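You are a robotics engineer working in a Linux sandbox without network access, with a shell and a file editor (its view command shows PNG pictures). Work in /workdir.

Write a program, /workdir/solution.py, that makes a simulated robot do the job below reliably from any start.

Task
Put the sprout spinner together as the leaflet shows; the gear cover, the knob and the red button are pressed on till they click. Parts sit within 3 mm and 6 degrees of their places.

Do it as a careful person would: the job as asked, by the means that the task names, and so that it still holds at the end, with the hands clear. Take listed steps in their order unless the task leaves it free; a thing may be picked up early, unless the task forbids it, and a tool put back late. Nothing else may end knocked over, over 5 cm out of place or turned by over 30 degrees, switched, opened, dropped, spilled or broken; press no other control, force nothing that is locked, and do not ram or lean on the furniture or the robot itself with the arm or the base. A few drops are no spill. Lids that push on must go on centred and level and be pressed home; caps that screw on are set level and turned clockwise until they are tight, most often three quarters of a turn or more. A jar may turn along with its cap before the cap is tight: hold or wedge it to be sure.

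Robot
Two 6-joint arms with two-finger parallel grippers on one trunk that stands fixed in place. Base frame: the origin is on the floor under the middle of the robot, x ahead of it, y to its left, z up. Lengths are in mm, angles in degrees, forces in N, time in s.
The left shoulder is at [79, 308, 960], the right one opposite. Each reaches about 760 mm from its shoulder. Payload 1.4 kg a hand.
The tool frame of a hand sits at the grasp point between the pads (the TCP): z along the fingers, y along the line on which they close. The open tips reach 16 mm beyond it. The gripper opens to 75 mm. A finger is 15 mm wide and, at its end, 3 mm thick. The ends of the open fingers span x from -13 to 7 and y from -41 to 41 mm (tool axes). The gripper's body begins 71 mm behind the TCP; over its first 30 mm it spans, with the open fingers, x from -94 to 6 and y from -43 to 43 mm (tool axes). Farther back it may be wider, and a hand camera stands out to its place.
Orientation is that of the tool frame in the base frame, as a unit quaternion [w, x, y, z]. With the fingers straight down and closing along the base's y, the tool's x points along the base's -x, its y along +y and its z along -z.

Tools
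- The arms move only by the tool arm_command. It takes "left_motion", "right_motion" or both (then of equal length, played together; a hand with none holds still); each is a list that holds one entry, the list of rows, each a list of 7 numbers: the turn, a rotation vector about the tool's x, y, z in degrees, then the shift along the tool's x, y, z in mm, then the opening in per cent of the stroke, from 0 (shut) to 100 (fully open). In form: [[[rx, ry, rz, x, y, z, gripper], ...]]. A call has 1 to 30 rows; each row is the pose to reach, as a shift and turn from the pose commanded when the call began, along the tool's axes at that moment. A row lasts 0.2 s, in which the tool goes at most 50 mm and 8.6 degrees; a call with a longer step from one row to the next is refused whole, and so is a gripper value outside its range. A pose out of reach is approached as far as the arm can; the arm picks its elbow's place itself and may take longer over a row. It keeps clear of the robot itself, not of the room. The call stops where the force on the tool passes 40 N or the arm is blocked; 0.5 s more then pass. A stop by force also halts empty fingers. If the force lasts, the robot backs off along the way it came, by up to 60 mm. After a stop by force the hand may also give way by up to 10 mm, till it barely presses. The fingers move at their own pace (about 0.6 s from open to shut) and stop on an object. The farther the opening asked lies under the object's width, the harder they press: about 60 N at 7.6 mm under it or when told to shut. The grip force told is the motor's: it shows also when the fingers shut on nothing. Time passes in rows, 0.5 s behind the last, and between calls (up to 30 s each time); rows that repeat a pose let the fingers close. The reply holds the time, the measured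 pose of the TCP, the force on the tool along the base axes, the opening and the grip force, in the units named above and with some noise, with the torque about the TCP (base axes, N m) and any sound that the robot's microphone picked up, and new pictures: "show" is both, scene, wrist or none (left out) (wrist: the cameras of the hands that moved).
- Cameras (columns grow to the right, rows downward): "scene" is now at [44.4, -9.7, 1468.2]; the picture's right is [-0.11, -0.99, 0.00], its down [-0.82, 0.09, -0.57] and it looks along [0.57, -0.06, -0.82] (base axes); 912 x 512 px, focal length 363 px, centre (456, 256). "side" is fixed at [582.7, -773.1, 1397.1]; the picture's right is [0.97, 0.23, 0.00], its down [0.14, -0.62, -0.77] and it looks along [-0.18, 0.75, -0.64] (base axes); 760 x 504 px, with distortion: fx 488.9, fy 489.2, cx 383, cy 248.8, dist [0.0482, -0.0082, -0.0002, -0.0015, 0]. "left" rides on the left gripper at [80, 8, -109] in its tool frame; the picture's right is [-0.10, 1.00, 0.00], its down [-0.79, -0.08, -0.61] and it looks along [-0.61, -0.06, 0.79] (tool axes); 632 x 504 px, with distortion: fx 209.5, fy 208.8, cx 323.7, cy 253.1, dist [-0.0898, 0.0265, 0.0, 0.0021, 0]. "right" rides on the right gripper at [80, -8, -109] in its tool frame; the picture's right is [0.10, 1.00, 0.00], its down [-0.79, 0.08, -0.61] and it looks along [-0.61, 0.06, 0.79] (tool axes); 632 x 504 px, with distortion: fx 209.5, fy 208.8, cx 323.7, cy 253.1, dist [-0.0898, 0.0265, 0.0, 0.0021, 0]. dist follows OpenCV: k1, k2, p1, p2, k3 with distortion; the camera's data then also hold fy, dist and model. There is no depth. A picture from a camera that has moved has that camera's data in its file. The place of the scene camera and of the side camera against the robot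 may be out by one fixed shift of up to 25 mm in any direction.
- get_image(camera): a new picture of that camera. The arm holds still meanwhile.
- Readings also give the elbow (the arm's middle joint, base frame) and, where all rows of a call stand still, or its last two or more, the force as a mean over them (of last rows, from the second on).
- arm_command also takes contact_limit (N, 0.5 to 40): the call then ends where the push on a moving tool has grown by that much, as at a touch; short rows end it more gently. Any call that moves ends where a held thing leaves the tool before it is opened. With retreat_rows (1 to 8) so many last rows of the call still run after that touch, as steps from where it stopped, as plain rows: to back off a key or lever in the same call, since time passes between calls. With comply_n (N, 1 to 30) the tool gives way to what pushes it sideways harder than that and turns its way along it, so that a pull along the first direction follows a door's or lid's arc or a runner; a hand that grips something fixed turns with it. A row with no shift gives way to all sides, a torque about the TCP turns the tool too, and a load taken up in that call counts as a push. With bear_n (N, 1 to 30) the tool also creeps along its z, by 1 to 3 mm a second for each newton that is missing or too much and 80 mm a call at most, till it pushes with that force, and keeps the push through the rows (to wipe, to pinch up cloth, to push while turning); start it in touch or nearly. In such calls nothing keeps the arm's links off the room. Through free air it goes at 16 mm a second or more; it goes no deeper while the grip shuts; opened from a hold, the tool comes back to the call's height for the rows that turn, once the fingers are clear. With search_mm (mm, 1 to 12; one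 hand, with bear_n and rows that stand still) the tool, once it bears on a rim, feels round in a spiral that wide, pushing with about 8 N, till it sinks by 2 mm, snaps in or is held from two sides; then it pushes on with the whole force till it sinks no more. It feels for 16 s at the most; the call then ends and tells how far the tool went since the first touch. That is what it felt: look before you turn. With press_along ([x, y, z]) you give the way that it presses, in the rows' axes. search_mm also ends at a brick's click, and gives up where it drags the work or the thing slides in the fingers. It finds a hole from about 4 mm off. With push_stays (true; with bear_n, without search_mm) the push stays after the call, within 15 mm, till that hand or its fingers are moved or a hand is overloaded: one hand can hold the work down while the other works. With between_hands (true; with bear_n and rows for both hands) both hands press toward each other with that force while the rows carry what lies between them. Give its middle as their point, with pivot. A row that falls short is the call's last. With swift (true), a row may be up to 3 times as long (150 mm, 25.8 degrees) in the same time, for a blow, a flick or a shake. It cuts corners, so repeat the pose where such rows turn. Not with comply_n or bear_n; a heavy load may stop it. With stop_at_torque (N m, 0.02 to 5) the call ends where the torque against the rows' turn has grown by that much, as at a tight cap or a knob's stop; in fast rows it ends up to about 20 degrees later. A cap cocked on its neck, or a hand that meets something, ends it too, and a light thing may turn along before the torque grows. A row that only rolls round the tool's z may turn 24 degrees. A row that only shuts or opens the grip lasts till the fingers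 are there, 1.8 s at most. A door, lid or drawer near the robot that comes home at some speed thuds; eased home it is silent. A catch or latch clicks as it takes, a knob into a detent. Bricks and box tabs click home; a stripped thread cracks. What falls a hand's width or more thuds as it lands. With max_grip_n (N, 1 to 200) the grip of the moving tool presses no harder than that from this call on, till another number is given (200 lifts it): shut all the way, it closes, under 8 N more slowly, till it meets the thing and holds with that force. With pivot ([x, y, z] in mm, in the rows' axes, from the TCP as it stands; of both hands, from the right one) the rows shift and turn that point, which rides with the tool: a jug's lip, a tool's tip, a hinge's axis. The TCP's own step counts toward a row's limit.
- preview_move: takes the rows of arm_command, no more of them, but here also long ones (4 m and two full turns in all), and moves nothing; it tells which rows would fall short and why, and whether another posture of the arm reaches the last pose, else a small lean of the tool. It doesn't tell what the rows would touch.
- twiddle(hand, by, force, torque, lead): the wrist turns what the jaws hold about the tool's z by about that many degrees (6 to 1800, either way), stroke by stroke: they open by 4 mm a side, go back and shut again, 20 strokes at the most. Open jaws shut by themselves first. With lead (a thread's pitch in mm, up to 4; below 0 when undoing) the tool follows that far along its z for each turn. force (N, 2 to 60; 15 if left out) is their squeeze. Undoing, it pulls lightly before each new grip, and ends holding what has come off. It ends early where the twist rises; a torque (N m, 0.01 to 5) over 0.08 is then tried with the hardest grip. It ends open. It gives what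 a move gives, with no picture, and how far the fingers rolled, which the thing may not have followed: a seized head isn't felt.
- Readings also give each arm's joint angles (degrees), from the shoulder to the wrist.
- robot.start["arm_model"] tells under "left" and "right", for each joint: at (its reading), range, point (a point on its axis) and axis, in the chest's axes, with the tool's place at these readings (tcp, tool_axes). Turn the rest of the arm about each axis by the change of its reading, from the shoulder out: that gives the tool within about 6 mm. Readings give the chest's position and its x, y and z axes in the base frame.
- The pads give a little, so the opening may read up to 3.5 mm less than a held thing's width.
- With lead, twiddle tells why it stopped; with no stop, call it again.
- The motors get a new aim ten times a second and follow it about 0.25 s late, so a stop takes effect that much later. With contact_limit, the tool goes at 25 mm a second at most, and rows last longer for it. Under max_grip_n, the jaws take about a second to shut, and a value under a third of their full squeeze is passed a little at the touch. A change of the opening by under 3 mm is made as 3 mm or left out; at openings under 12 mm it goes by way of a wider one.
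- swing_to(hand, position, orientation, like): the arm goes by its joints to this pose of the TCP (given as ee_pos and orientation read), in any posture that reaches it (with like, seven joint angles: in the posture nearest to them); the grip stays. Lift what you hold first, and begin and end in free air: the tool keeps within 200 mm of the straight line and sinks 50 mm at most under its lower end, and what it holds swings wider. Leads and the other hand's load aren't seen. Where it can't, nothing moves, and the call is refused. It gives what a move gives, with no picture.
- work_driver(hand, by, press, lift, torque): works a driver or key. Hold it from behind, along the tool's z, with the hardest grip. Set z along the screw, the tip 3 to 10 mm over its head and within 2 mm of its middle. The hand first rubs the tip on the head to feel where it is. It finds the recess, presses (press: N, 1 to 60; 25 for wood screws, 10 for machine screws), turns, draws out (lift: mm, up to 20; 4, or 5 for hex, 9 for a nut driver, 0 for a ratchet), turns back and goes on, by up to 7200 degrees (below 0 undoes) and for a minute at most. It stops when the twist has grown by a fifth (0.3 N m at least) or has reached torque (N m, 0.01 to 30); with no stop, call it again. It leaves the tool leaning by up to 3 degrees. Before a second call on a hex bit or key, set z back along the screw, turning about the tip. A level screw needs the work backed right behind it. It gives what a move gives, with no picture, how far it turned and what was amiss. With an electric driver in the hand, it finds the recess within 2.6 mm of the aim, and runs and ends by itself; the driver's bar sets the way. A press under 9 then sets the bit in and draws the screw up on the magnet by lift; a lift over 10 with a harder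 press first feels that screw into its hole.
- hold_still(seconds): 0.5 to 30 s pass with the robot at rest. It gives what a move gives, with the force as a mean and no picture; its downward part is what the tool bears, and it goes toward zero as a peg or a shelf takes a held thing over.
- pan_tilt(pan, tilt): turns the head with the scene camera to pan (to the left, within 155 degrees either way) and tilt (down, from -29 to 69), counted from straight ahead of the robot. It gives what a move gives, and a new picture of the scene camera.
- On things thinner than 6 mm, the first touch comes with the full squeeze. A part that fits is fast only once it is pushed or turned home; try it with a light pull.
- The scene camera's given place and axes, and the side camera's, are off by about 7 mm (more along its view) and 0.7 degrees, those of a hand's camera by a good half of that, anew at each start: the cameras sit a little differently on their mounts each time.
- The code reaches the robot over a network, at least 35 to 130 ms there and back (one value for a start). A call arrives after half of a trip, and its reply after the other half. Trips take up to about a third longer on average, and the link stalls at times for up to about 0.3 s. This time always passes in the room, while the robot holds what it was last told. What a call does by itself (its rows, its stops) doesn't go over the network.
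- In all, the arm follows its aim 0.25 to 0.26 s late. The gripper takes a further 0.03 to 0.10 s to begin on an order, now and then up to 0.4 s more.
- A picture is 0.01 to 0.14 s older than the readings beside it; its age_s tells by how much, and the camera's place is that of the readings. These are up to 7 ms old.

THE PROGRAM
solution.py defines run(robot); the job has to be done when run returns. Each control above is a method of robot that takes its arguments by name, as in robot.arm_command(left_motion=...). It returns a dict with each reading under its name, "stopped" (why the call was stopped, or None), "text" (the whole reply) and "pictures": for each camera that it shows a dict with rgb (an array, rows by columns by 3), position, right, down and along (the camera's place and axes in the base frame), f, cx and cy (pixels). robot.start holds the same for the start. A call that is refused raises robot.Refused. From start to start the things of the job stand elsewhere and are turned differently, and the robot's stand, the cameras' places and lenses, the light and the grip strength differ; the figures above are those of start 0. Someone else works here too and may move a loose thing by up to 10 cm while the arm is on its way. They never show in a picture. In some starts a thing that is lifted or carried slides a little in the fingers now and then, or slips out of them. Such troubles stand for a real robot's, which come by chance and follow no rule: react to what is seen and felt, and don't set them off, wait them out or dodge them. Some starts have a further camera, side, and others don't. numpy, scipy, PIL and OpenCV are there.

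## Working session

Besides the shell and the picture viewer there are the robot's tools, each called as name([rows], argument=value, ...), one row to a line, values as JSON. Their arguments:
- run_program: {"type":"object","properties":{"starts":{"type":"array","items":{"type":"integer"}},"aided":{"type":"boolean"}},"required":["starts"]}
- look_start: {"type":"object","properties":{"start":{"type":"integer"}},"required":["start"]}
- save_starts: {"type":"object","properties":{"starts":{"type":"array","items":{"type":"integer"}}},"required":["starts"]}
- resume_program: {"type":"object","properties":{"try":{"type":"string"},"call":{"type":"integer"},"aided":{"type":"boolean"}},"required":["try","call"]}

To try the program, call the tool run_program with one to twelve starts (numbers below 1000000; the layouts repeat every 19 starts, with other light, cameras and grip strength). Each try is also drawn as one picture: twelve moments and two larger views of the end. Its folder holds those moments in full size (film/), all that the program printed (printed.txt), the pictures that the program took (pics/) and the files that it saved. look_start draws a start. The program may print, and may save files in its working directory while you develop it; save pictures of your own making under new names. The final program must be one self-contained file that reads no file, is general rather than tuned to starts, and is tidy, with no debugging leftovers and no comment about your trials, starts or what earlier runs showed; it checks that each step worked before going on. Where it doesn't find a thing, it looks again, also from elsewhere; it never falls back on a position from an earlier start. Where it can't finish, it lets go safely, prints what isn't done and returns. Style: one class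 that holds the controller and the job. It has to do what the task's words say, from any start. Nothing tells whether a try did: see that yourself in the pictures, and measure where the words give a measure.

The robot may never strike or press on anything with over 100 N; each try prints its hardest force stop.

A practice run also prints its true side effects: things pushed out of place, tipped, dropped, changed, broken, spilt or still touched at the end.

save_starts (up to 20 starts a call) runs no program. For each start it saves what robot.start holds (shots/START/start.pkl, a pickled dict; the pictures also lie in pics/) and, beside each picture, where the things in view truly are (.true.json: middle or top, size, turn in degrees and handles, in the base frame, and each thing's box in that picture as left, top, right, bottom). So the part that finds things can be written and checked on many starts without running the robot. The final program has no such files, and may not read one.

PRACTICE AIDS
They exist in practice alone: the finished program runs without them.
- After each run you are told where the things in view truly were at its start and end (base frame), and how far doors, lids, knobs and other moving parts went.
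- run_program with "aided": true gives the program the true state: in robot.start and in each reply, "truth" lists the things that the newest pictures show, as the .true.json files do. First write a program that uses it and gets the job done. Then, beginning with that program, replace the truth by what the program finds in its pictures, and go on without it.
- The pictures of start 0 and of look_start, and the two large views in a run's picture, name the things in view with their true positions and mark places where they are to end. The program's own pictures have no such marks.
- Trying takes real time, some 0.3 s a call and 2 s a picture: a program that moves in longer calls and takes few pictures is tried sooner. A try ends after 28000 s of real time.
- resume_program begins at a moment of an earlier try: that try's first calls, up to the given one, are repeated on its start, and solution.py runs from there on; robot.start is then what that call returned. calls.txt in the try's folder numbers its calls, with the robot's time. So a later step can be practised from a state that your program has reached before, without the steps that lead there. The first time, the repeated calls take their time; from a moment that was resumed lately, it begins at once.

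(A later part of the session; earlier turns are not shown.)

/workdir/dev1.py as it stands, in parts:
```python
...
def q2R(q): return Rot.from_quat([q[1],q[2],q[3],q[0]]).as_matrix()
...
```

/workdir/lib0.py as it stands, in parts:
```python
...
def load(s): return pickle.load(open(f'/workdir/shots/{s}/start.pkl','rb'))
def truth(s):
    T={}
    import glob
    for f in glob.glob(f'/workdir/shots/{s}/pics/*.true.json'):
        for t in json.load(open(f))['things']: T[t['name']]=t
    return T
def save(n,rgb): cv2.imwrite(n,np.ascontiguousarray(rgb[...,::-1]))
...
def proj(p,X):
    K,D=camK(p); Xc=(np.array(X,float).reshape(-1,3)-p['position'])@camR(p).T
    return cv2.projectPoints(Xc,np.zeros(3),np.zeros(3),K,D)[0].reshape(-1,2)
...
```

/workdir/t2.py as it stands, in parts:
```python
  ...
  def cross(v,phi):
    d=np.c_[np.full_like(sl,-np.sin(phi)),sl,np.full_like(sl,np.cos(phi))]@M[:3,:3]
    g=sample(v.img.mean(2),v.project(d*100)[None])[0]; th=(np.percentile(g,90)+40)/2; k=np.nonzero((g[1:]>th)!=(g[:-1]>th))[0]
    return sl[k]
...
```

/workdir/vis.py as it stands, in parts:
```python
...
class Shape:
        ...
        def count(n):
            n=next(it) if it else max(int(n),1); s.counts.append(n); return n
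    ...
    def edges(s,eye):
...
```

```bash
cd /workdir
mkdir -p src; cat > src/a_geometry.py <<'E'
"""Puts the sprout spinner together in the order of its leaflet."""
from types import SimpleNamespace as Record

import cv2
import numpy as np
from scipy.spatial import ConvexHull
from scipy.spatial.transform import Rotation

cv2.setNumThreads(1)

# ---------------------------------------------------------------- poses (4 x 4, mm)

UP = np.array([0.0, 0.0, 1.0])
DEG = np.pi / 180


def rot(vector):
    return cv2.Rodrigues(np.asarray(vector, float))[0]


def rotvec(R):
    return Rotation.from_matrix(R[:3, :3]).as_rotvec()


def rz(degrees):
    return rot([0, 0, degrees * DEG])


def pose(R=np.eye(3), p=(0, 0, 0)):
    T = np.eye(4)
    T[:3, :3], T[:3, 3] = R[:3, :3], p
    return T


def shift(x=0.0, y=0.0, z=0.0):
    return pose(p=(x, y, z))


def inv(T):
    return pose(T[:3, :3].T, -T[:3, :3].T @ T[:3, 3])


def apply(T, points):
    return np.asarray(points, float) @ T[:3, :3].T + T[:3, 3]


def nudge(T, d):
    """T shifted by d[:3] and turned about its own origin by d[3:], both in the outer axes."""
    return pose(rot(d[3:]) @ T[:3, :3], T[:3, 3] + d[:3])


def gap(A, B):
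    """The nudge that takes B to A."""
    return np.r_[A[:3, 3] - B[:3, 3], rotvec(A[:3, :3] @ B[:3, :3].T)]


def norm(v):
    return np.linalg.norm(v, axis=-1)


def unit(v):
    v = np.asarray(v, float)
    return v / (norm(v)[..., None] + 1e-12)


def skew(v):
    return np.array([[0, -v[2], v[1]], [v[2], 0, -v[0]], [-v[1], v[0], 0]])


def square_up(M):
    u, _, v = np.linalg.svd(M)
    return u @ v


def wrap(degrees, period=360.0):
    return (degrees + period / 2) % period - period / 2


def heading(v):
    return np.arctan2(v[1], v[0]) / DEG


def angle(a, b):
    return np.arccos(np.clip(unit(a) @ unit(b), -1, 1)) / DEG


def turn_onto(a, b):
    """The shortest rotation that takes direction a to direction b."""
    return rot(unit(np.cross(a, b) + 1e-9) * angle(a, b) * DEG)


# ---------------------------------------------------------------- solids and their edges


def lathe(profile, at=(0, 0), cut=False):
    """A counter-clockwise (radius, height) outline turned about an upright axis."""
    return Record(kind="lathe", outline=list(profile), at=np.array([*at, 0.0]), cut=cut)


def rod(r, z0, z1, at=(0, 0), bevel=0.0, cut=False):
    top = [(r, z1 - bevel), (r - bevel, z1)] if bevel else [(r, z1)]
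    return lathe([(0, z0), (r, z0), *top, (0, z1)], at, cut)


def prism(outline, z0, z1, cut=False):
    return Record(kind="prism", outline=list(outline), z0=z0, z1=z1, cut=cut)


def box(x0, x1, y0, y1, z0, z1, cut=False):
    return prism([(x0, y0), (x1, y0), (x1, y1), (x0, y1)], z0, z1, cut)


def cube(side, z0, z1, cut=False):
    return box(-side / 2, side / 2, -side / 2, side / 2, z0, z1, cut)


def cog(teeth, root, tip, root_width, tip_width, z0, z1, phase=0.0):
    tooth = np.array([(root, -root_width / 2), (tip, -tip_width / 2), (tip, tip_width / 2), (root, root_width / 2)])
    return prism([tuple(p) for k in range(teeth) for p in tooth @ rz(phase + 360 * k / teeth)[:2, :2].T], z0, z1)


def hull(points):
    return Record(kind="hull", points=np.array(points, float), planes=ConvexHull(points).equations, cut=False)


def sides(outline):
    return zip(outline, outline[1:] + outline[:1])


def in_outline(outline, x, y):
    inside = np.zeros(np.broadcast(x, y).shape, bool)
    for (a, b), (c, d) in sides(outline):
        if b != d:
            inside ^= ((b > y) != (d > y)) & (x < a + (y - b) * (c - a) / (d - b))
    return inside


def in_solids(solids, x, y, z):
    inside = np.zeros(np.broadcast(x, y, z).shape, bool)
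    for s in solids:
        if s.kind == "lathe":
            here = in_outline(s.outline, np.hypot(x - s.at[0], y - s.at[1]) + 1e-6, z)
        elif s.kind == "prism":
            here = in_outline(s.outline, x, y) & ((z >= s.z0) & (z <= s.z1))
        else:
            here = np.ones_like(inside)
            for a, b, c, d in s.planes:
                here &= a * x + b * y + c * z + d <= 0
        inside = inside & ~here if s.cut else inside | here
    return inside


def edge_points(solids, count):
    """Points and tangents along all edges, and the cones that show an outline; count(length, size) spaces them."""
    P, T, cones = [np.zeros((0, 3))], [np.zeros((0, 3))], []
    for s in solids:
        if s.kind == "lathe":
            for (r, z), (r1, z1) in sides(s.outline):
                if r > 0:
                    n = count(2 * np.pi * r, 2 * r)
                    t = (np.arange(n) + 0.5) * 2 * np.pi / n
                    P.append(s.at + np.c_[r * np.cos(t), r * np.sin(t), np.full(n, z)])
                    T.append(np.c_[-np.sin(t), np.cos(t), 0 * t])
                if r + r1 > 0 and z1 > z and not s.cut:
                    cones.append((s.at, r, z, r1, z1, count(z1 - z, z1 - z)))
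        elif s.kind == "prism":
            for p, q in sides(s.outline):
                for u, v in np.array([[(*p, s.z0), (*q, s.z0)], [(*p, s.z1), (*q, s.z1)], [(*p, s.z0), (*p, s.z1)]]):
                    n = count(norm(v - u), norm(v - u))
                    P.append(u + np.outer((np.arange(n) + 0.5) / n, v - u))
                    T.append(np.tile(unit(v - u), (n, 1)))
    return np.vstack(P), np.vstack(T), cones


def make_shape(solids, colour, cell=0.4, step=1.3):
    """A body as a grid of filled cells, with its sharp edges and the normals of the two faces at each."""
    P, T, cones = edge_points(solids, lambda length, size: max(1, int(length / (step * (1 + size / 90)))))
    corners = np.vstack([P] + [s.points for s in solids if s.kind == "hull"])
    low = corners.min(0) - 2 * cell
    cells = np.ceil((corners.max(0) + 2 * cell - low) / cell).astype(int) + 1
    grid = in_solids(solids, *np.ix_(*[(low[i] + cell * np.arange(cells[i])).astype(np.float32) for i in range(3)]))
    across = unit(np.cross(T, [0.31, 0.53, 0.79]))
    t = (np.arange(36) + 0.3) * np.pi / 18
    ring = across[:, None] * np.cos(t)[:, None] + np.cross(T, across)[:, None] * np.sin(t)[:, None]
    filled = in_solids(solids, *np.moveaxis(P[:, None] + 0.25 * ring, -1, 0))
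    share = filled.mean(1)
    keep = (share > 0.05) & (share < 0.9) & (abs(share - 0.5) > 0.04)
    N = -unit((ring * filled[..., None]).sum(1))
    return Record(P=P[keep], T=T[keep], N=N[keep], bend=np.pi * (0.5 - share[keep]), keep=keep, cones=cones,
                  grid=grid, low=low, high=low + cell * (cells - 1), cell=cell, colour=np.array(colour, float))


def contours(shape, eye):
    """Sharp edges and outlines of round faces as seen from eye: points, tangents, outward normals, bends."""
    P, T, N, bend = [shape.P], [shape.T], [shape.N], [shape.bend]
    for at, r0, z0, r1, z1, n in shape.cones:
        e, slope, f = eye - at, (r1 - r0) / (z1 - z0), (np.arange(n) + 0.5) / n
        cosine = (r0 + slope * (e[2] - z0)) / max(np.hypot(*e[:2]), 1e-6)
        for side in (-1, 1):
            t = np.arctan2(e[1], e[0]) + side * np.arccos(np.clip(cosine, -1, 1))
            out = np.array([np.cos(t), np.sin(t), 0])
            P.append(at + np.outer(r0 + f * (r1 - r0), out) + np.outer(z0 + f * (z1 - z0), UP))
            T.append(np.tile(unit(out * slope + UP), (n, 1)))
            N.append(np.tile(unit(out - slope * UP) * (1 if abs(cosine) < 1 else -1), (n, 1)))
            bend.append(np.full(n, 0.3))
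    return np.vstack(P), np.vstack(T), np.vstack(N), np.concatenate(bend)


def filled_at(shape, X):
    i = np.clip(np.rint((X - shape.low) / shape.cell).astype(np.int32), 0, np.array(shape.grid.shape) - 1)
    return shape.grid[i[..., 0], i[..., 1], i[..., 2]]


def first_hit(shape, A, B):
    """The share of each way from A to B at which it enters the shape; inf where it doesn't."""
    D = np.where(abs(B - A) < 1e-9, 1e-9, B - A)
    a, b = (shape.low - A) / D, (shape.high - A) / D
    t0, t1 = np.maximum(np.minimum(a, b).max(1), 0), np.minimum(np.maximum(a, b).min(1), 1)
    near, hit = t1 > t0, np.full(len(A), np.inf)
    if near.any():
        n = int(np.clip(((t1 - t0) * norm(D))[near].max() / (2.5 * shape.cell), 4, 90))
        t = t0[near, None] + (t1 - t0)[near, None] * np.linspace(0, 1, n) ** 1.3
        hit[near] = np.where(filled_at(shape, A[near, None] + t[..., None] * D[near, None]), t, np.inf).min(1)
    return hit
E
cat > src/c_vision.py <<'E'


# ---------------------------------------------------------------- pictures


def make_view(picture):
    axes = np.array([picture["right"], picture["down"], picture["along"]], float).T
    return Record(image=cv2.GaussianBlur(picture["rgb"].astype(np.float32), (0, 0), 0.6),
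                  focal=np.array([picture["f"], picture.get("fy", picture["f"])]),
                  centre=np.array([picture["cx"], picture["cy"]]),
                  dist=np.array(picture.get("dist", np.zeros(5)), float),
                  told=pose(square_up(axes), picture["position"]))


def project(view, X):
    """Pixels of points in the camera's frame."""
    x, y = np.moveaxis(X[..., :2] / np.maximum(X[..., 2:], 1), -1, 0)
    k1, k2, p1, p2, k3 = view.dist
    r = np.minimum(x * x + y * y, 8)
    g = 1 + r * (k1 + r * (k2 + r * k3))
    bent = [x * g + 2 * p1 * x * y + p2 * (r + 2 * x * x), y * g + p1 * (r + 2 * y * y) + 2 * p2 * x * y]
    return np.stack(bent, -1) * view.focal + view.centre


def rays(view, pixels):
    pixels = np.asarray(pixels, float)
    X = np.concatenate([(pixels - view.centre) / view.focal, np.ones(pixels.shape[:-1] + (1,))], -1)
    for _ in range(12):
        X[..., :2] += 0.8 * (pixels - project(view, X)) / view.focal
    return unit(X)


def sample(image, pixels):
    pixels = np.asarray(pixels, np.float32)
    return cv2.remap(image, pixels[..., 0], pixels[..., 1], cv2.INTER_LINEAR, borderMode=cv2.BORDER_REPLICATE)


def in_picture(view, X, margin=6):
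    u, (rows, columns) = project(view, X), view.image.shape[:2]
    return (X[..., 2] > 15) & (u > margin).all(-1) & (u < (columns - margin, rows - margin)).all(-1)


def expected_edges(view, shape, T, others, up, limit=420):
    """The edges of a shape at T that the camera sees, and the step in colour that each should show.

    others holds (shape, pose) of what may stand before or behind it; all is in the camera's frame.
    """
    eye = inv(T)[:3, 3]
    P, tangent, N, bend = contours(shape, eye)
    chosen = np.nonzero(in_picture(view, apply(T, P)))[0]
    chosen = chosen[::1 + len(chosen) // (3 * limit)]
    start = P[chosen] + N[chosen] * 1.6 * shape.cell
    chosen = chosen[np.isinf(first_hit(shape, start, np.broadcast_to(eye, start.shape)))]
    whole = len(chosen)
    for other, at in others:
        X = apply(inv(at) @ T, P[chosen] + N[chosen] * 0.8 + unit(eye - P[chosen]) * 2.0)
        chosen = chosen[np.isinf(first_hit(other, X, np.broadcast_to(inv(at)[:3, 3], X.shape)))]
    shown = len(chosen) / max(whole, 1)
    chosen = chosen[np.linspace(0, len(chosen) - 1, min(len(chosen), limit)).astype(int)]
    P, tangent, N, bend = P[chosen], tangent[chosen], N[chosen], bend[chosen, None]
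    sight = unit(P - eye)
    right = np.cross(sight, tangent)
    clear = norm(right) > 0.35
    right = unit(right)
    across = np.cross(N, tangent)
    start = P + (N * 0.7 + right * np.sign((right * N).sum(1))[:, None]) * 1.6 * shape.cell
    depth, behind = np.full(len(P), 1.0), np.tile(TABLE, (len(P), 1)).astype(float)
    for other, at in [(shape, T), *others]:
        to = inv(at) @ T
        hit = first_hit(other, apply(to, start), apply(to, start + 300 * sight))
        behind[hit < depth] = other.colour * (0.75 if other is shape else 0.9)
        depth = np.minimum(depth, hit)
    colours = [behind.copy(), behind.copy()]
    for side in (-1, 1):
        normal = N * np.cos(bend) + side * across * np.sin(bend)
        spread = side * across * np.cos(bend) - N * np.sin(bend)
        lit = shape.colour * (0.55 + 0.45 * np.clip(normal @ (T[:3, :3].T @ up), -0.3, 1))[:, None]
        facing, on_right = (normal * sight).sum(1) < -0.03, (spread * right).sum(1) > 0
        colours[1][facing & on_right] = lit[facing & on_right]
        colours[0][facing & ~on_right] = lit[facing & ~on_right]
    step = np.log(colours[1] + DARK) - np.log(colours[0] + DARK)
    filters = step @ COLOUR_METRIC
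    contrast = (filters * step).sum(1)
    good = clear & (contrast > 0.12)
    return Record(P=P[good], tangent=tangent[good], filters=(filters / (contrast[:, None] + 1e-9))[good],
                  trust=np.minimum(np.sqrt(contrast[good]) / 1.5, 1), shown=shown)


def edge_slopes(view, edges, T):
    """Pixels and normals of the edges, and how far a nudge of T moves each along its normal."""
    X = apply(T, edges.P)
    u = project(view, X)
    t = unit(project(view, X + 0.2 * edges.tangent @ T[:3, :3].T) - u)
    n = np.c_[-t[:, 1], t[:, 0]]
    G = np.stack([((project(view, X + 0.01 * e) - u) * n).sum(1) / 0.01 for e in np.eye(3)], 1)
    return u, n, np.c_[G, np.cross(X - T[:3, 3], G)]


def edge_response(view, edges, u, n, reach):
    """For each edge and each half pixel across it: the step found there, as a share of the expected one."""
    offsets = np.arange(-reach - 1, reach + 1.01, 0.5)
    line = u[:, None] + offsets[:, None] * n[:, None]
    along = np.c_[n[:, 1], -n[:, 0]][:, None]
    colour = sum(sample(view.image, line + a * along) for a in (-0.7, 0.7)) / 2 + DARK
    if reach > 3:
        level = (np.log(colour) * edges.filters[:, None]).sum(2)
    else:
        level = (colour * (edges.filters / colour.mean(1))[:, None])).sum(2)
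    return 1.6 * (level[:, 4:] - level[:, :-4])


def fit_edges(view, edges, T, prior, covariance, search=True):
    """The pose near the prior at which the edges lie on the picture's, with what the picture tells of it."""
    stiffness = np.linalg.inv(covariance)
    if search:
        spread, dice = np.linalg.cholesky(covariance), np.random.RandomState(0)
        for scale in (1.0, 0.55, 0.3, 0.15):
            u, n, J = edge_slopes(view, edges, T)
            pixels = scale * np.median(norm(J @ spread))
            if pixels < 0.45:
                break
            few, reach = slice(None, None, 1 + len(u) // 220), int(np.clip(3.5 * pixels, 4, 24))
            found = np.clip(edge_response(view, edges, u, n, reach)[few], 0, 0.7) * edges.trust[few, None]
            found = cv2.GaussianBlur(found.astype(np.float32), (0, 1), 0.3 + 0.5 * pixels)
            tries = np.vstack([np.zeros(6), dice.randn(900, 6) @ spread.T * scale * 1.2])
            at = np.clip(np.rint((tries @ J[few].T + reach) * 2), 0, 4 * reach).astype(int)
            off = tries + gap(T, prior)
            score = found[np.arange(len(found)), at].mean(1) - 0.0015 * ((off @ stiffness) * off).sum(1)
            T = nudge(T, tries[score.argmax()])
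    for width in (1.5, 1.0, 0.7, 0.7):
        u, n, J = edge_slopes(view, edges, T)
        found, offsets = edge_response(view, edges, u, n, 3), np.arange(-2.5, 2.6, 0.5)
        a, b, c = found[:, :-2], found[:, 1:-1], found[:, 2:]
        merit = np.where((b > a) & (b >= c) & (b > 0.08), np.minimum(b, 1) * np.exp(-(offsets / width) ** 2 / 4), 0)
        best = (np.arange(len(u)), merit.argmax(1))
        miss = (offsets + 0.25 * (a - c) / np.minimum(a - 2 * b + c, -1e-6))[best]
        strength = np.where(merit[best] > 0, np.minimum(b[best] / 0.5, 1), 0)
        step = np.zeros(6)
        for _ in range(3):
            left = miss - J @ step
            weight = edges.trust * strength / (1 + (left / (0.6 * width)) ** 2) ** 2
            told = J.T @ (J * weight[:, None]) / EDGE_NOISE ** 2
            pull = J.T @ (weight * miss) / EDGE_NOISE ** 2
            step = np.linalg.solve(told + stiffness, pull - stiffness @ gap(T, prior))
        T = nudge(T, step)
    agree = edges.trust * strength * np.exp(-(miss - J @ step) ** 2 / 1.0)
    return Record(T=T, told=told, pull=pull - told @ step, quality=agree.sum() / edges.trust.sum(),
                  weight=weight, miss=miss - J @ step, normals=n, count=edges.trust.sum())
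E
cat > consts.py <<'E'
WHITE, TABLE, WOOD = (185, 185, 183), (170, 170, 165), (155, 118, 78)
GREEN, YELLOW, RED, GREY, BLACK = (85, 135, 25), (170, 122, 15), (160, 16, 14), (60, 62, 68), (30, 30, 30)
DARK = 25.0
COLOUR_METRIC = np.linalg.inv(0.3 ** 2 + 0.12 ** 2 * np.eye(3))
EDGE_NOISE = 0.7
E
cat > models.py <<'E'
import json,os
for _f in ('src/a_geometry.py','consts.py','src/c_vision.py'): exec(compile(open('/workdir/'+_f).read(),_f,'exec'))
def m_lid(R=75,t=3,H=15,fl=3,ex=86,er=10,eh=3.6,et=3,ew=7,hole=6.5,gx=32,gr=3.6,gh=13,bx=-48,br=3.5,bh=11,ry=30.5,rw=2,r0=-13,r1=45,rh=6):
    S=[lathe([(hole,0),(R,0),(R,H),(R-t,H),(R-t,fl),(hole,fl)]),rod(gr,fl,gh,(gx,0)),rod(br,fl,bh,(bx,0))]
    for s in (-1,1): S+=[box(s*(R-2),s*ex,-ew,ew,0,et),rod(er,0,et,(s*ex,0)),rod(eh,0,et,(s*ex,0),cut=True),box(r0,r1,s*ry-rw/2,s*ry+rw/2,fl,rh)]
    return S
def m_bowl(R=57,fl=3,sr=12,sh=6,pr=4,ph=18,ex=86,e0=74,e1=97,ew=11,z0=73,z1=76,er=3,eh=87):
    S=[rod(R,0,fl),rod(sr,fl,sh),rod(pr,sh,ph,bevel=1.5)]
    for s in (-1,1): S+=[box(s*e0,s*e1,-ew,ew,z0,z1),rod(er,z1,eh,(s*ex,0),bevel=1)]
    return S
def m_basket(R=63,Ri=59,H=54,rz_=51,rw=61.5,rb=48,fl=3,tr=7.5,ti=4.6,th=14):
    return [lathe([(ti,0),(rb,0),(rw,rz_),(R,rz_),(R,H),(Ri,H),(rb-2,fl),(tr,fl),(tr,th),(ti,th)])]
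def m_plate(R=63,z0=4,z1=7,hr=10,H=19,s=8.6,sk=57):
    return [lathe([(0,0),(sk,0),(sk,z0),(R,z0),(R,z1),(hr,z1),(hr,H),(0,H)]),cube(s,z1+2,H,cut=True)]
def m_small(root=7.5,tip=12,w0=2.8,w1=.9,z0=13,H=21,s=8,ph=0):
    return [cog(10,root,tip,w0,w1,z0,H,ph),cube(s,0,z0)]
def m_large(root=19.5,tip=24,w0=2.8,w1=.9,t=8,r=7,z1=20,H=30,s=10,ph=0):
    return [cog(22,root,tip,w0,w1,0,t,ph),rod(r,t,z1),cube(s,z1,H)]
def m_cover(x0=-40,x1=40,w=29,H=15,hx=11,hr=8,t=2):
    return [box(x0,x1,-w,w,0,H),box(x0+t,x1-t,t-w,w-t,0,H-t,cut=True),rod(hr,H-t,H,(hx,0),cut=True)]
def m_crank(R=12,H=11,s=10.6,L=44,r=10,w=7,z0=5,pr=3.5,ph=23):
    return [rod(R,0,H),box(0,L,-w,w,z0,H),rod(r,z0,H,(L,0)),rod(pr,H,ph,(L,0)),cube(s,0,H,cut=True)]
def m_knob(r0=8.5,R=11.5,z1=21,r2=7.5,H=26):
    return [lathe([(0,0),(r0,0),(R,z1),(r2,H),(0,H)])]
def m_button(R=10,z1=13,r2=8,H=15):
    return [lathe([(0,0),(R,0),(R,z1),(r2,H),(0,H)])]
def m_board(L=400,W=150,H=16): return [box(-L,L,-W,W,-H,0)]
def m_ring(R=14,r=6,H=15): return [lathe([(r,0),(R,0),(R,H),(r,H)])]
import inspect
M=dict(lid=(m_lid,WHITE,.5,'spinner lid'),bowl=(m_bowl,WHITE,.8,'spinner bowl'),basket=(m_basket,GREEN,.8,'spinner basket'),plate=(m_plate,GREY,.6,'drive plate'),
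 small=(m_small,YELLOW,.25,'small gear'),large=(m_large,YELLOW,.3,'large gear'),cover=(m_cover,GREEN,.4,'gear cover'),crank=(m_crank,GREY,.3,'spinner crank'),
 knob=(m_knob,GREEN,.3,'crank knob'),button=(m_button,RED,.3,'brake button'),board=(m_board,WOOD,2.,'spinner board'),ring=(m_ring,WOOD,.4,None))
PAR={k:{n:p.default for n,p in inspect.signature(v[0]).parameters.items()} for k,v in M.items()}
if os.path.exists('/workdir/par.json'):
    for k,v in json.load(open('/workdir/par.json')).items(): PAR[k].update({a:b for a,b in v.items() if a in PAR[k]})
def shape_of(k,**ch): return make_shape(M[k][0](**{**PAR[k],**ch}),M[k][1],M[k][2])
def finger(side,grow=0.):
    g=grow
    near=[(x,y,z) for x,z,t in ((6.5+g,16+g,2.2),(-3.5-g,16+g,2.2),(6.5+g,-12,7.6),(-29-g,-12,7.6)) for y in (-g*.5,t+g)]
    far=[(x,y,z) for x,z,t in ((6.5+g,-12,7.6),(-29-g,-12,7.6),(6.5+g,-58,26),(-72-g,-58,26)) for y in (-g*.5,t+g)]
    return make_shape([hull(np.array(p)*(1,side,1)) for p in (near,far)],BLACK,.8)
def gam(im,g=.7): return (255*(np.clip(im,0,255)/255.)**g).astype(np.uint8)
def draw(v,items,c,half,n=500,g=.7):
    "items: list of (points in camera frame, colour)"
    z=unit(c); x=unit(np.cross([0,-1,0],z)); y=np.cross(z,x); gr=(np.arange(n)-n/2)*2*half/n
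    im=gam(cv2.remap(v.image,*np.moveaxis(project(v,c+gr[None,:,None]*x+gr[:,None,None]*y).astype(np.float32),-1,0),cv2.INTER_CUBIC),g)
    for X,col in items:
        X=X*(norm(c)/(X@z))[:,None]-c
        for a,b in zip(X@x,X@y):
            if abs(a)<half and abs(b)<half: cv2.circle(im,(int(16*(a/half*n/2+n/2)),int(16*(b/half*n/2+n/2))),14,col,-1,cv2.LINE_AA,4)
    return im
def true_poses(T):
    W={}
    for k,v in M.items():
        if v[3] in T and not T[v[3]]['tilt']:
            t=T[v[3]]; W[k]=pose(rz(t['yaw']),[*t['centre'][:2],t['foot_top_z'][0]])
    if 'board' in W: W['board'][2,3]=756; W['ring']=W['board']@shift(130,-85,0)
    if 'crank' in W: W['crank']=W['crank']@shift(-21,0,0)
    return W
E
cat > t3.py <<'E'
from lib0 import *; from models import *; import time,sys
from dev1 import q2R
np.set_printoptions(suppress=True,linewidth=200,precision=2)
t=time.time(); SH={k:shape_of(k) for k in M}; FG={s:finger(s,2.5) for s in (-1,1)}; BODY=make_shape([hull([(x,y,z) for x in (-95,12) for y in (-70,70) for z in (-200,-55)])],BLACK,2.); print(time.time()-t)
def hand_others(o,h,v):
    H=inv(v.told)@pose(q2R(o[h+'_orientation']),o[h+'_ee_pos']); w=o[h+'_gripper_width']
    return [(FG[s],H@shift(0,s*w/2,0)) for s in (-1,1)]+[(BODY,H)]
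def cov(p,r): return np.diag([p*p]*3+[(r*DEG)**2]*3)
def fitone(v,k,Tc,others,up,C):
    T=Tc
    for it in range(2):
        e=expected_edges(v,SH[k],T,others,up)
        if len(e.P)<15: return None,None
        f=fit_edges(v,e,T,Tc,C,search=it==0); T=f.T
    return f,e
if __name__=='__main__':
  ims=[]
  for run,s,names in (('004_start2',2,('lid','bowl','large','crank','knob','cover')),('005_start18',18,('small','button','plate','basket'))):
    S=pickle.load(open(f'runs/{run}/shots.pkl','rb')); W=true_poses(truth(s))
    for k in names:
      L=[o for o in S if o['tag']==M[k][3] and (s==18 or o['hand']=='right')]
      for o in (L[1],L[2]):
        h=o['hand']; v=make_view(o['pictures'][h]); I=inv(v.told); t=time.time()
        f,e=fitone(v,k,I@W[k],hand_others(o,h,v)+[(SH['board'],I@W['board'])],I[:3,2],cov(7,3)); print(k,len(e.P),round(f.quality,2),gap(f.T,I@W[k])*np.r_[1,1,1,[57.3]*3],round(time.time()-t,2))
        c=(SH[k].low+SH[k].high)/2
        ims.append(draw(v,[(apply(f.T,e.P),(255,0,255))],apply(f.T,c),.47*norm(SH[k].high-SH[k].low),400))
  save('v/a.png',grid(ims,4))
E
python3 t3.py
```

```text
Traceback (most recent call last):
  File "/workdir/t3.py", line 1, in <module>
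    from lib0 import *; from models import *; import time,sys
                        ^^^^^^^^^^^^^^^^^^^^
  File "/workdir/models.py", line 2, in <module>
    for _f in ('src/a_geometry.py','consts.py','src/c_vision.py'): exec(compile(open('/workdir/'+_f).read(),_f,'exec'))
                                                                        ~~~~~~~^^^^^^^^^^^^^^^^^^^^^^^^^^^^^^^^^^^^^^^
  File "src/c_vision.py", line 108
    level = (colour * (edges.filters / colour.mean(1))[:, None])).sum(2)
                                                                ^
SyntaxError: unmatched ')'
```

View /workdir/v/a.png

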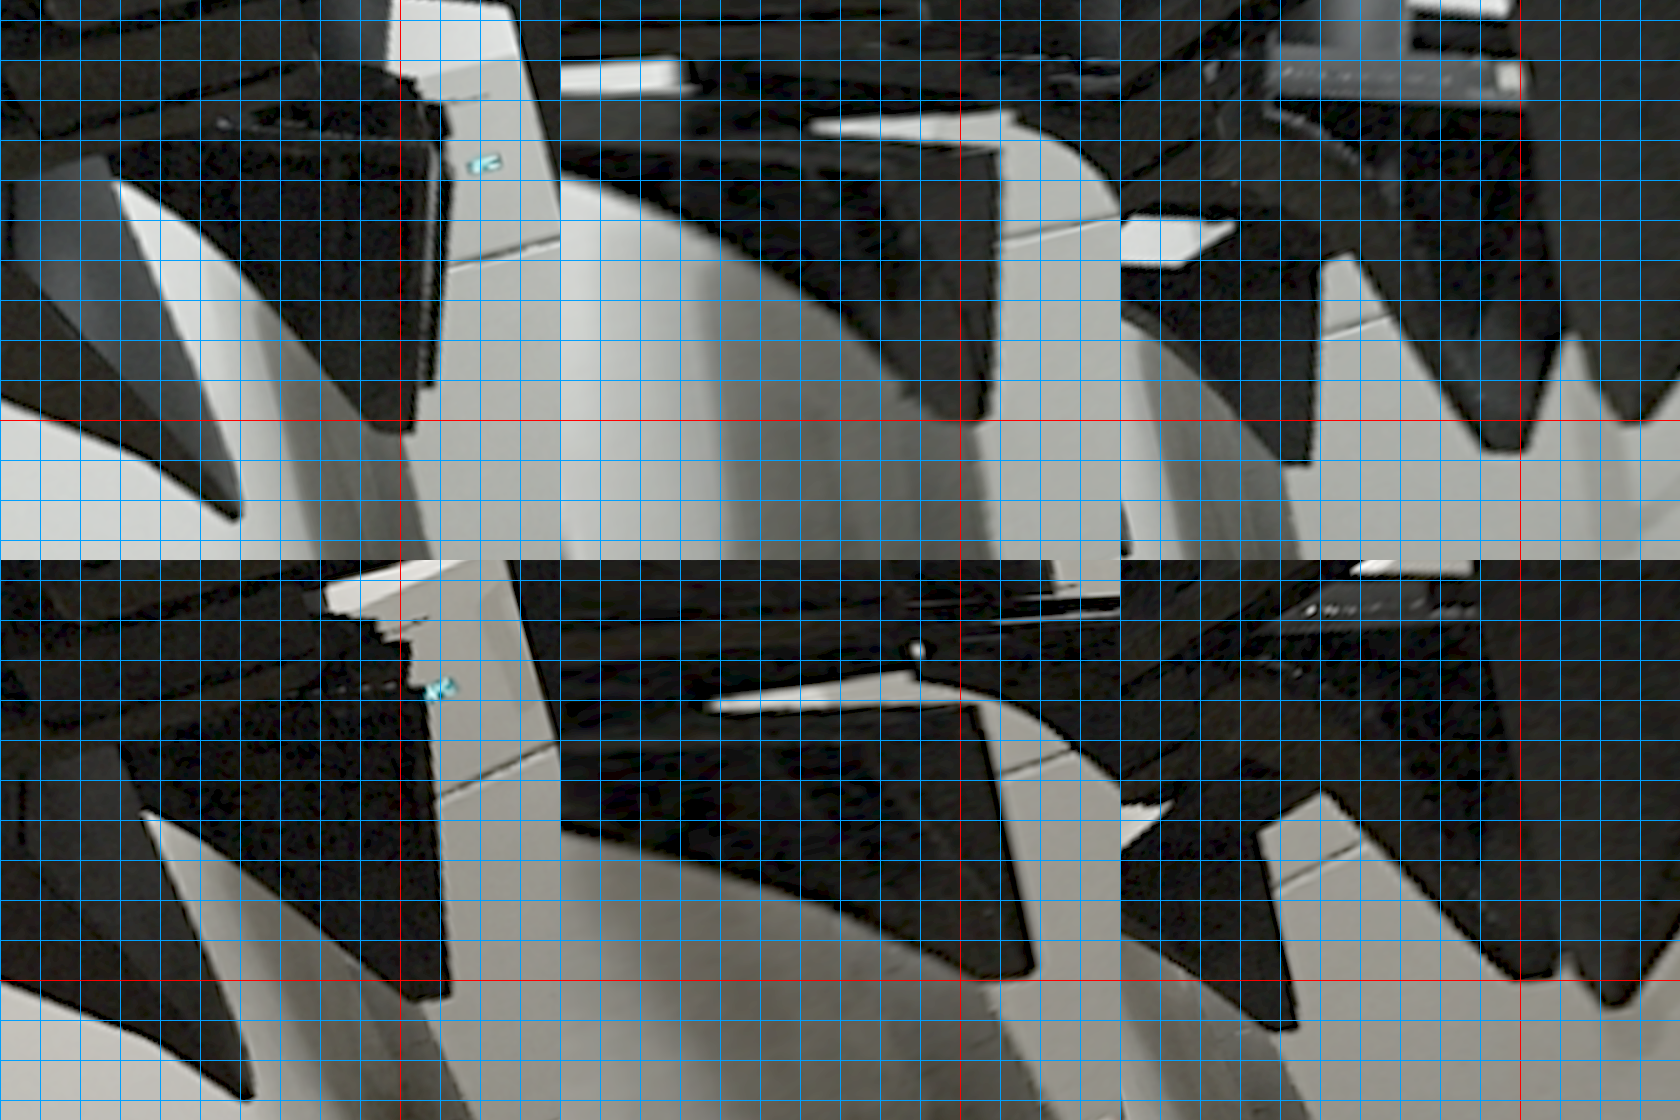

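```bash
cd /workdir; sed -i 's/level = (colour \* (edges.filters \/ colour.mean(1))\[:, None\])).sum(2)/level = (colour * (edges.filters \/ colour.mean(1))[:, None]).sum(2)/' src/c_vision.py; export OMP_NUM_THREADS=1; rm v/a.png; python3 t3.py
```

```text
0.3215351104736328
lid 391 0.64 [-1.    2.25 -0.13  1.9   0.19 -1.23] 0.04
lid 407 0.69 [-1.22  0.59  2.24  1.53  0.33 -1.33] 0.04
bowl 378 0.34 [ -8.45  11.35 -13.82  -1.81   0.38  -2.58] 0.04
bowl 373 0.39 [ -7.53  11.4  -14.78   0.07   1.33  -3.18] 0.04
large 264 0.35 [-2.1   2.   -1.91 -0.95 -4.52  3.5 ] 0.04
large 318 0.19 [-0.02  1.87  1.24 -1.83  0.01  1.16] 0.04
crank 180 0.73 [ 0.36  0.96  3.96 -0.5   0.55 -0.63] 0.03
crank 202 0.71 [-0.36 -0.95  4.72  1.76  0.19 -0.49] 0.03
knob 85 0.62 [ 1.18  1.94  0.19 -0.83  0.21  0.16] 0.02
knob 94 0.73 [ 0.19  0.57  4.31 -0.41 -1.14 -1.66] 0.02
cover 192 0.61 [-5.05  9.43  5.88 -2.23 -3.15 -0.95] 0.03
cover 182 0.66 [-5.16  0.18  6.17  1.04  0.67 -0.46] 0.03
small 162 0.32 [-5.71  0.27 -0.7   0.73  0.24  4.13] 0.02
small 162 0.34 [-6.27  4.26  5.08  0.36  2.83  0.75] 0.02
button 73 0.62 [ 1.61 -2.49  7.86 -0.99  0.22  0.18] 0.02
button 79 0.69 [1.91 2.02 9.05 1.43 0.06 0.2 ] 0.02
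plate 159 0.52 [ 6.91 -6.21  8.89 -3.68  0.92  2.02] 0.03
plate 239 0.55 [ 7.27  5.61  7.26 -4.36  1.83  1.84] 0.03
basket 343 0.49 [-9.02  8.98 12.66 -2.24  0.44  0.41] 0.04
basket 406 0.15 [ 3.05  9.36 -1.37  2.3   0.92  1.5 ] 0.04
```

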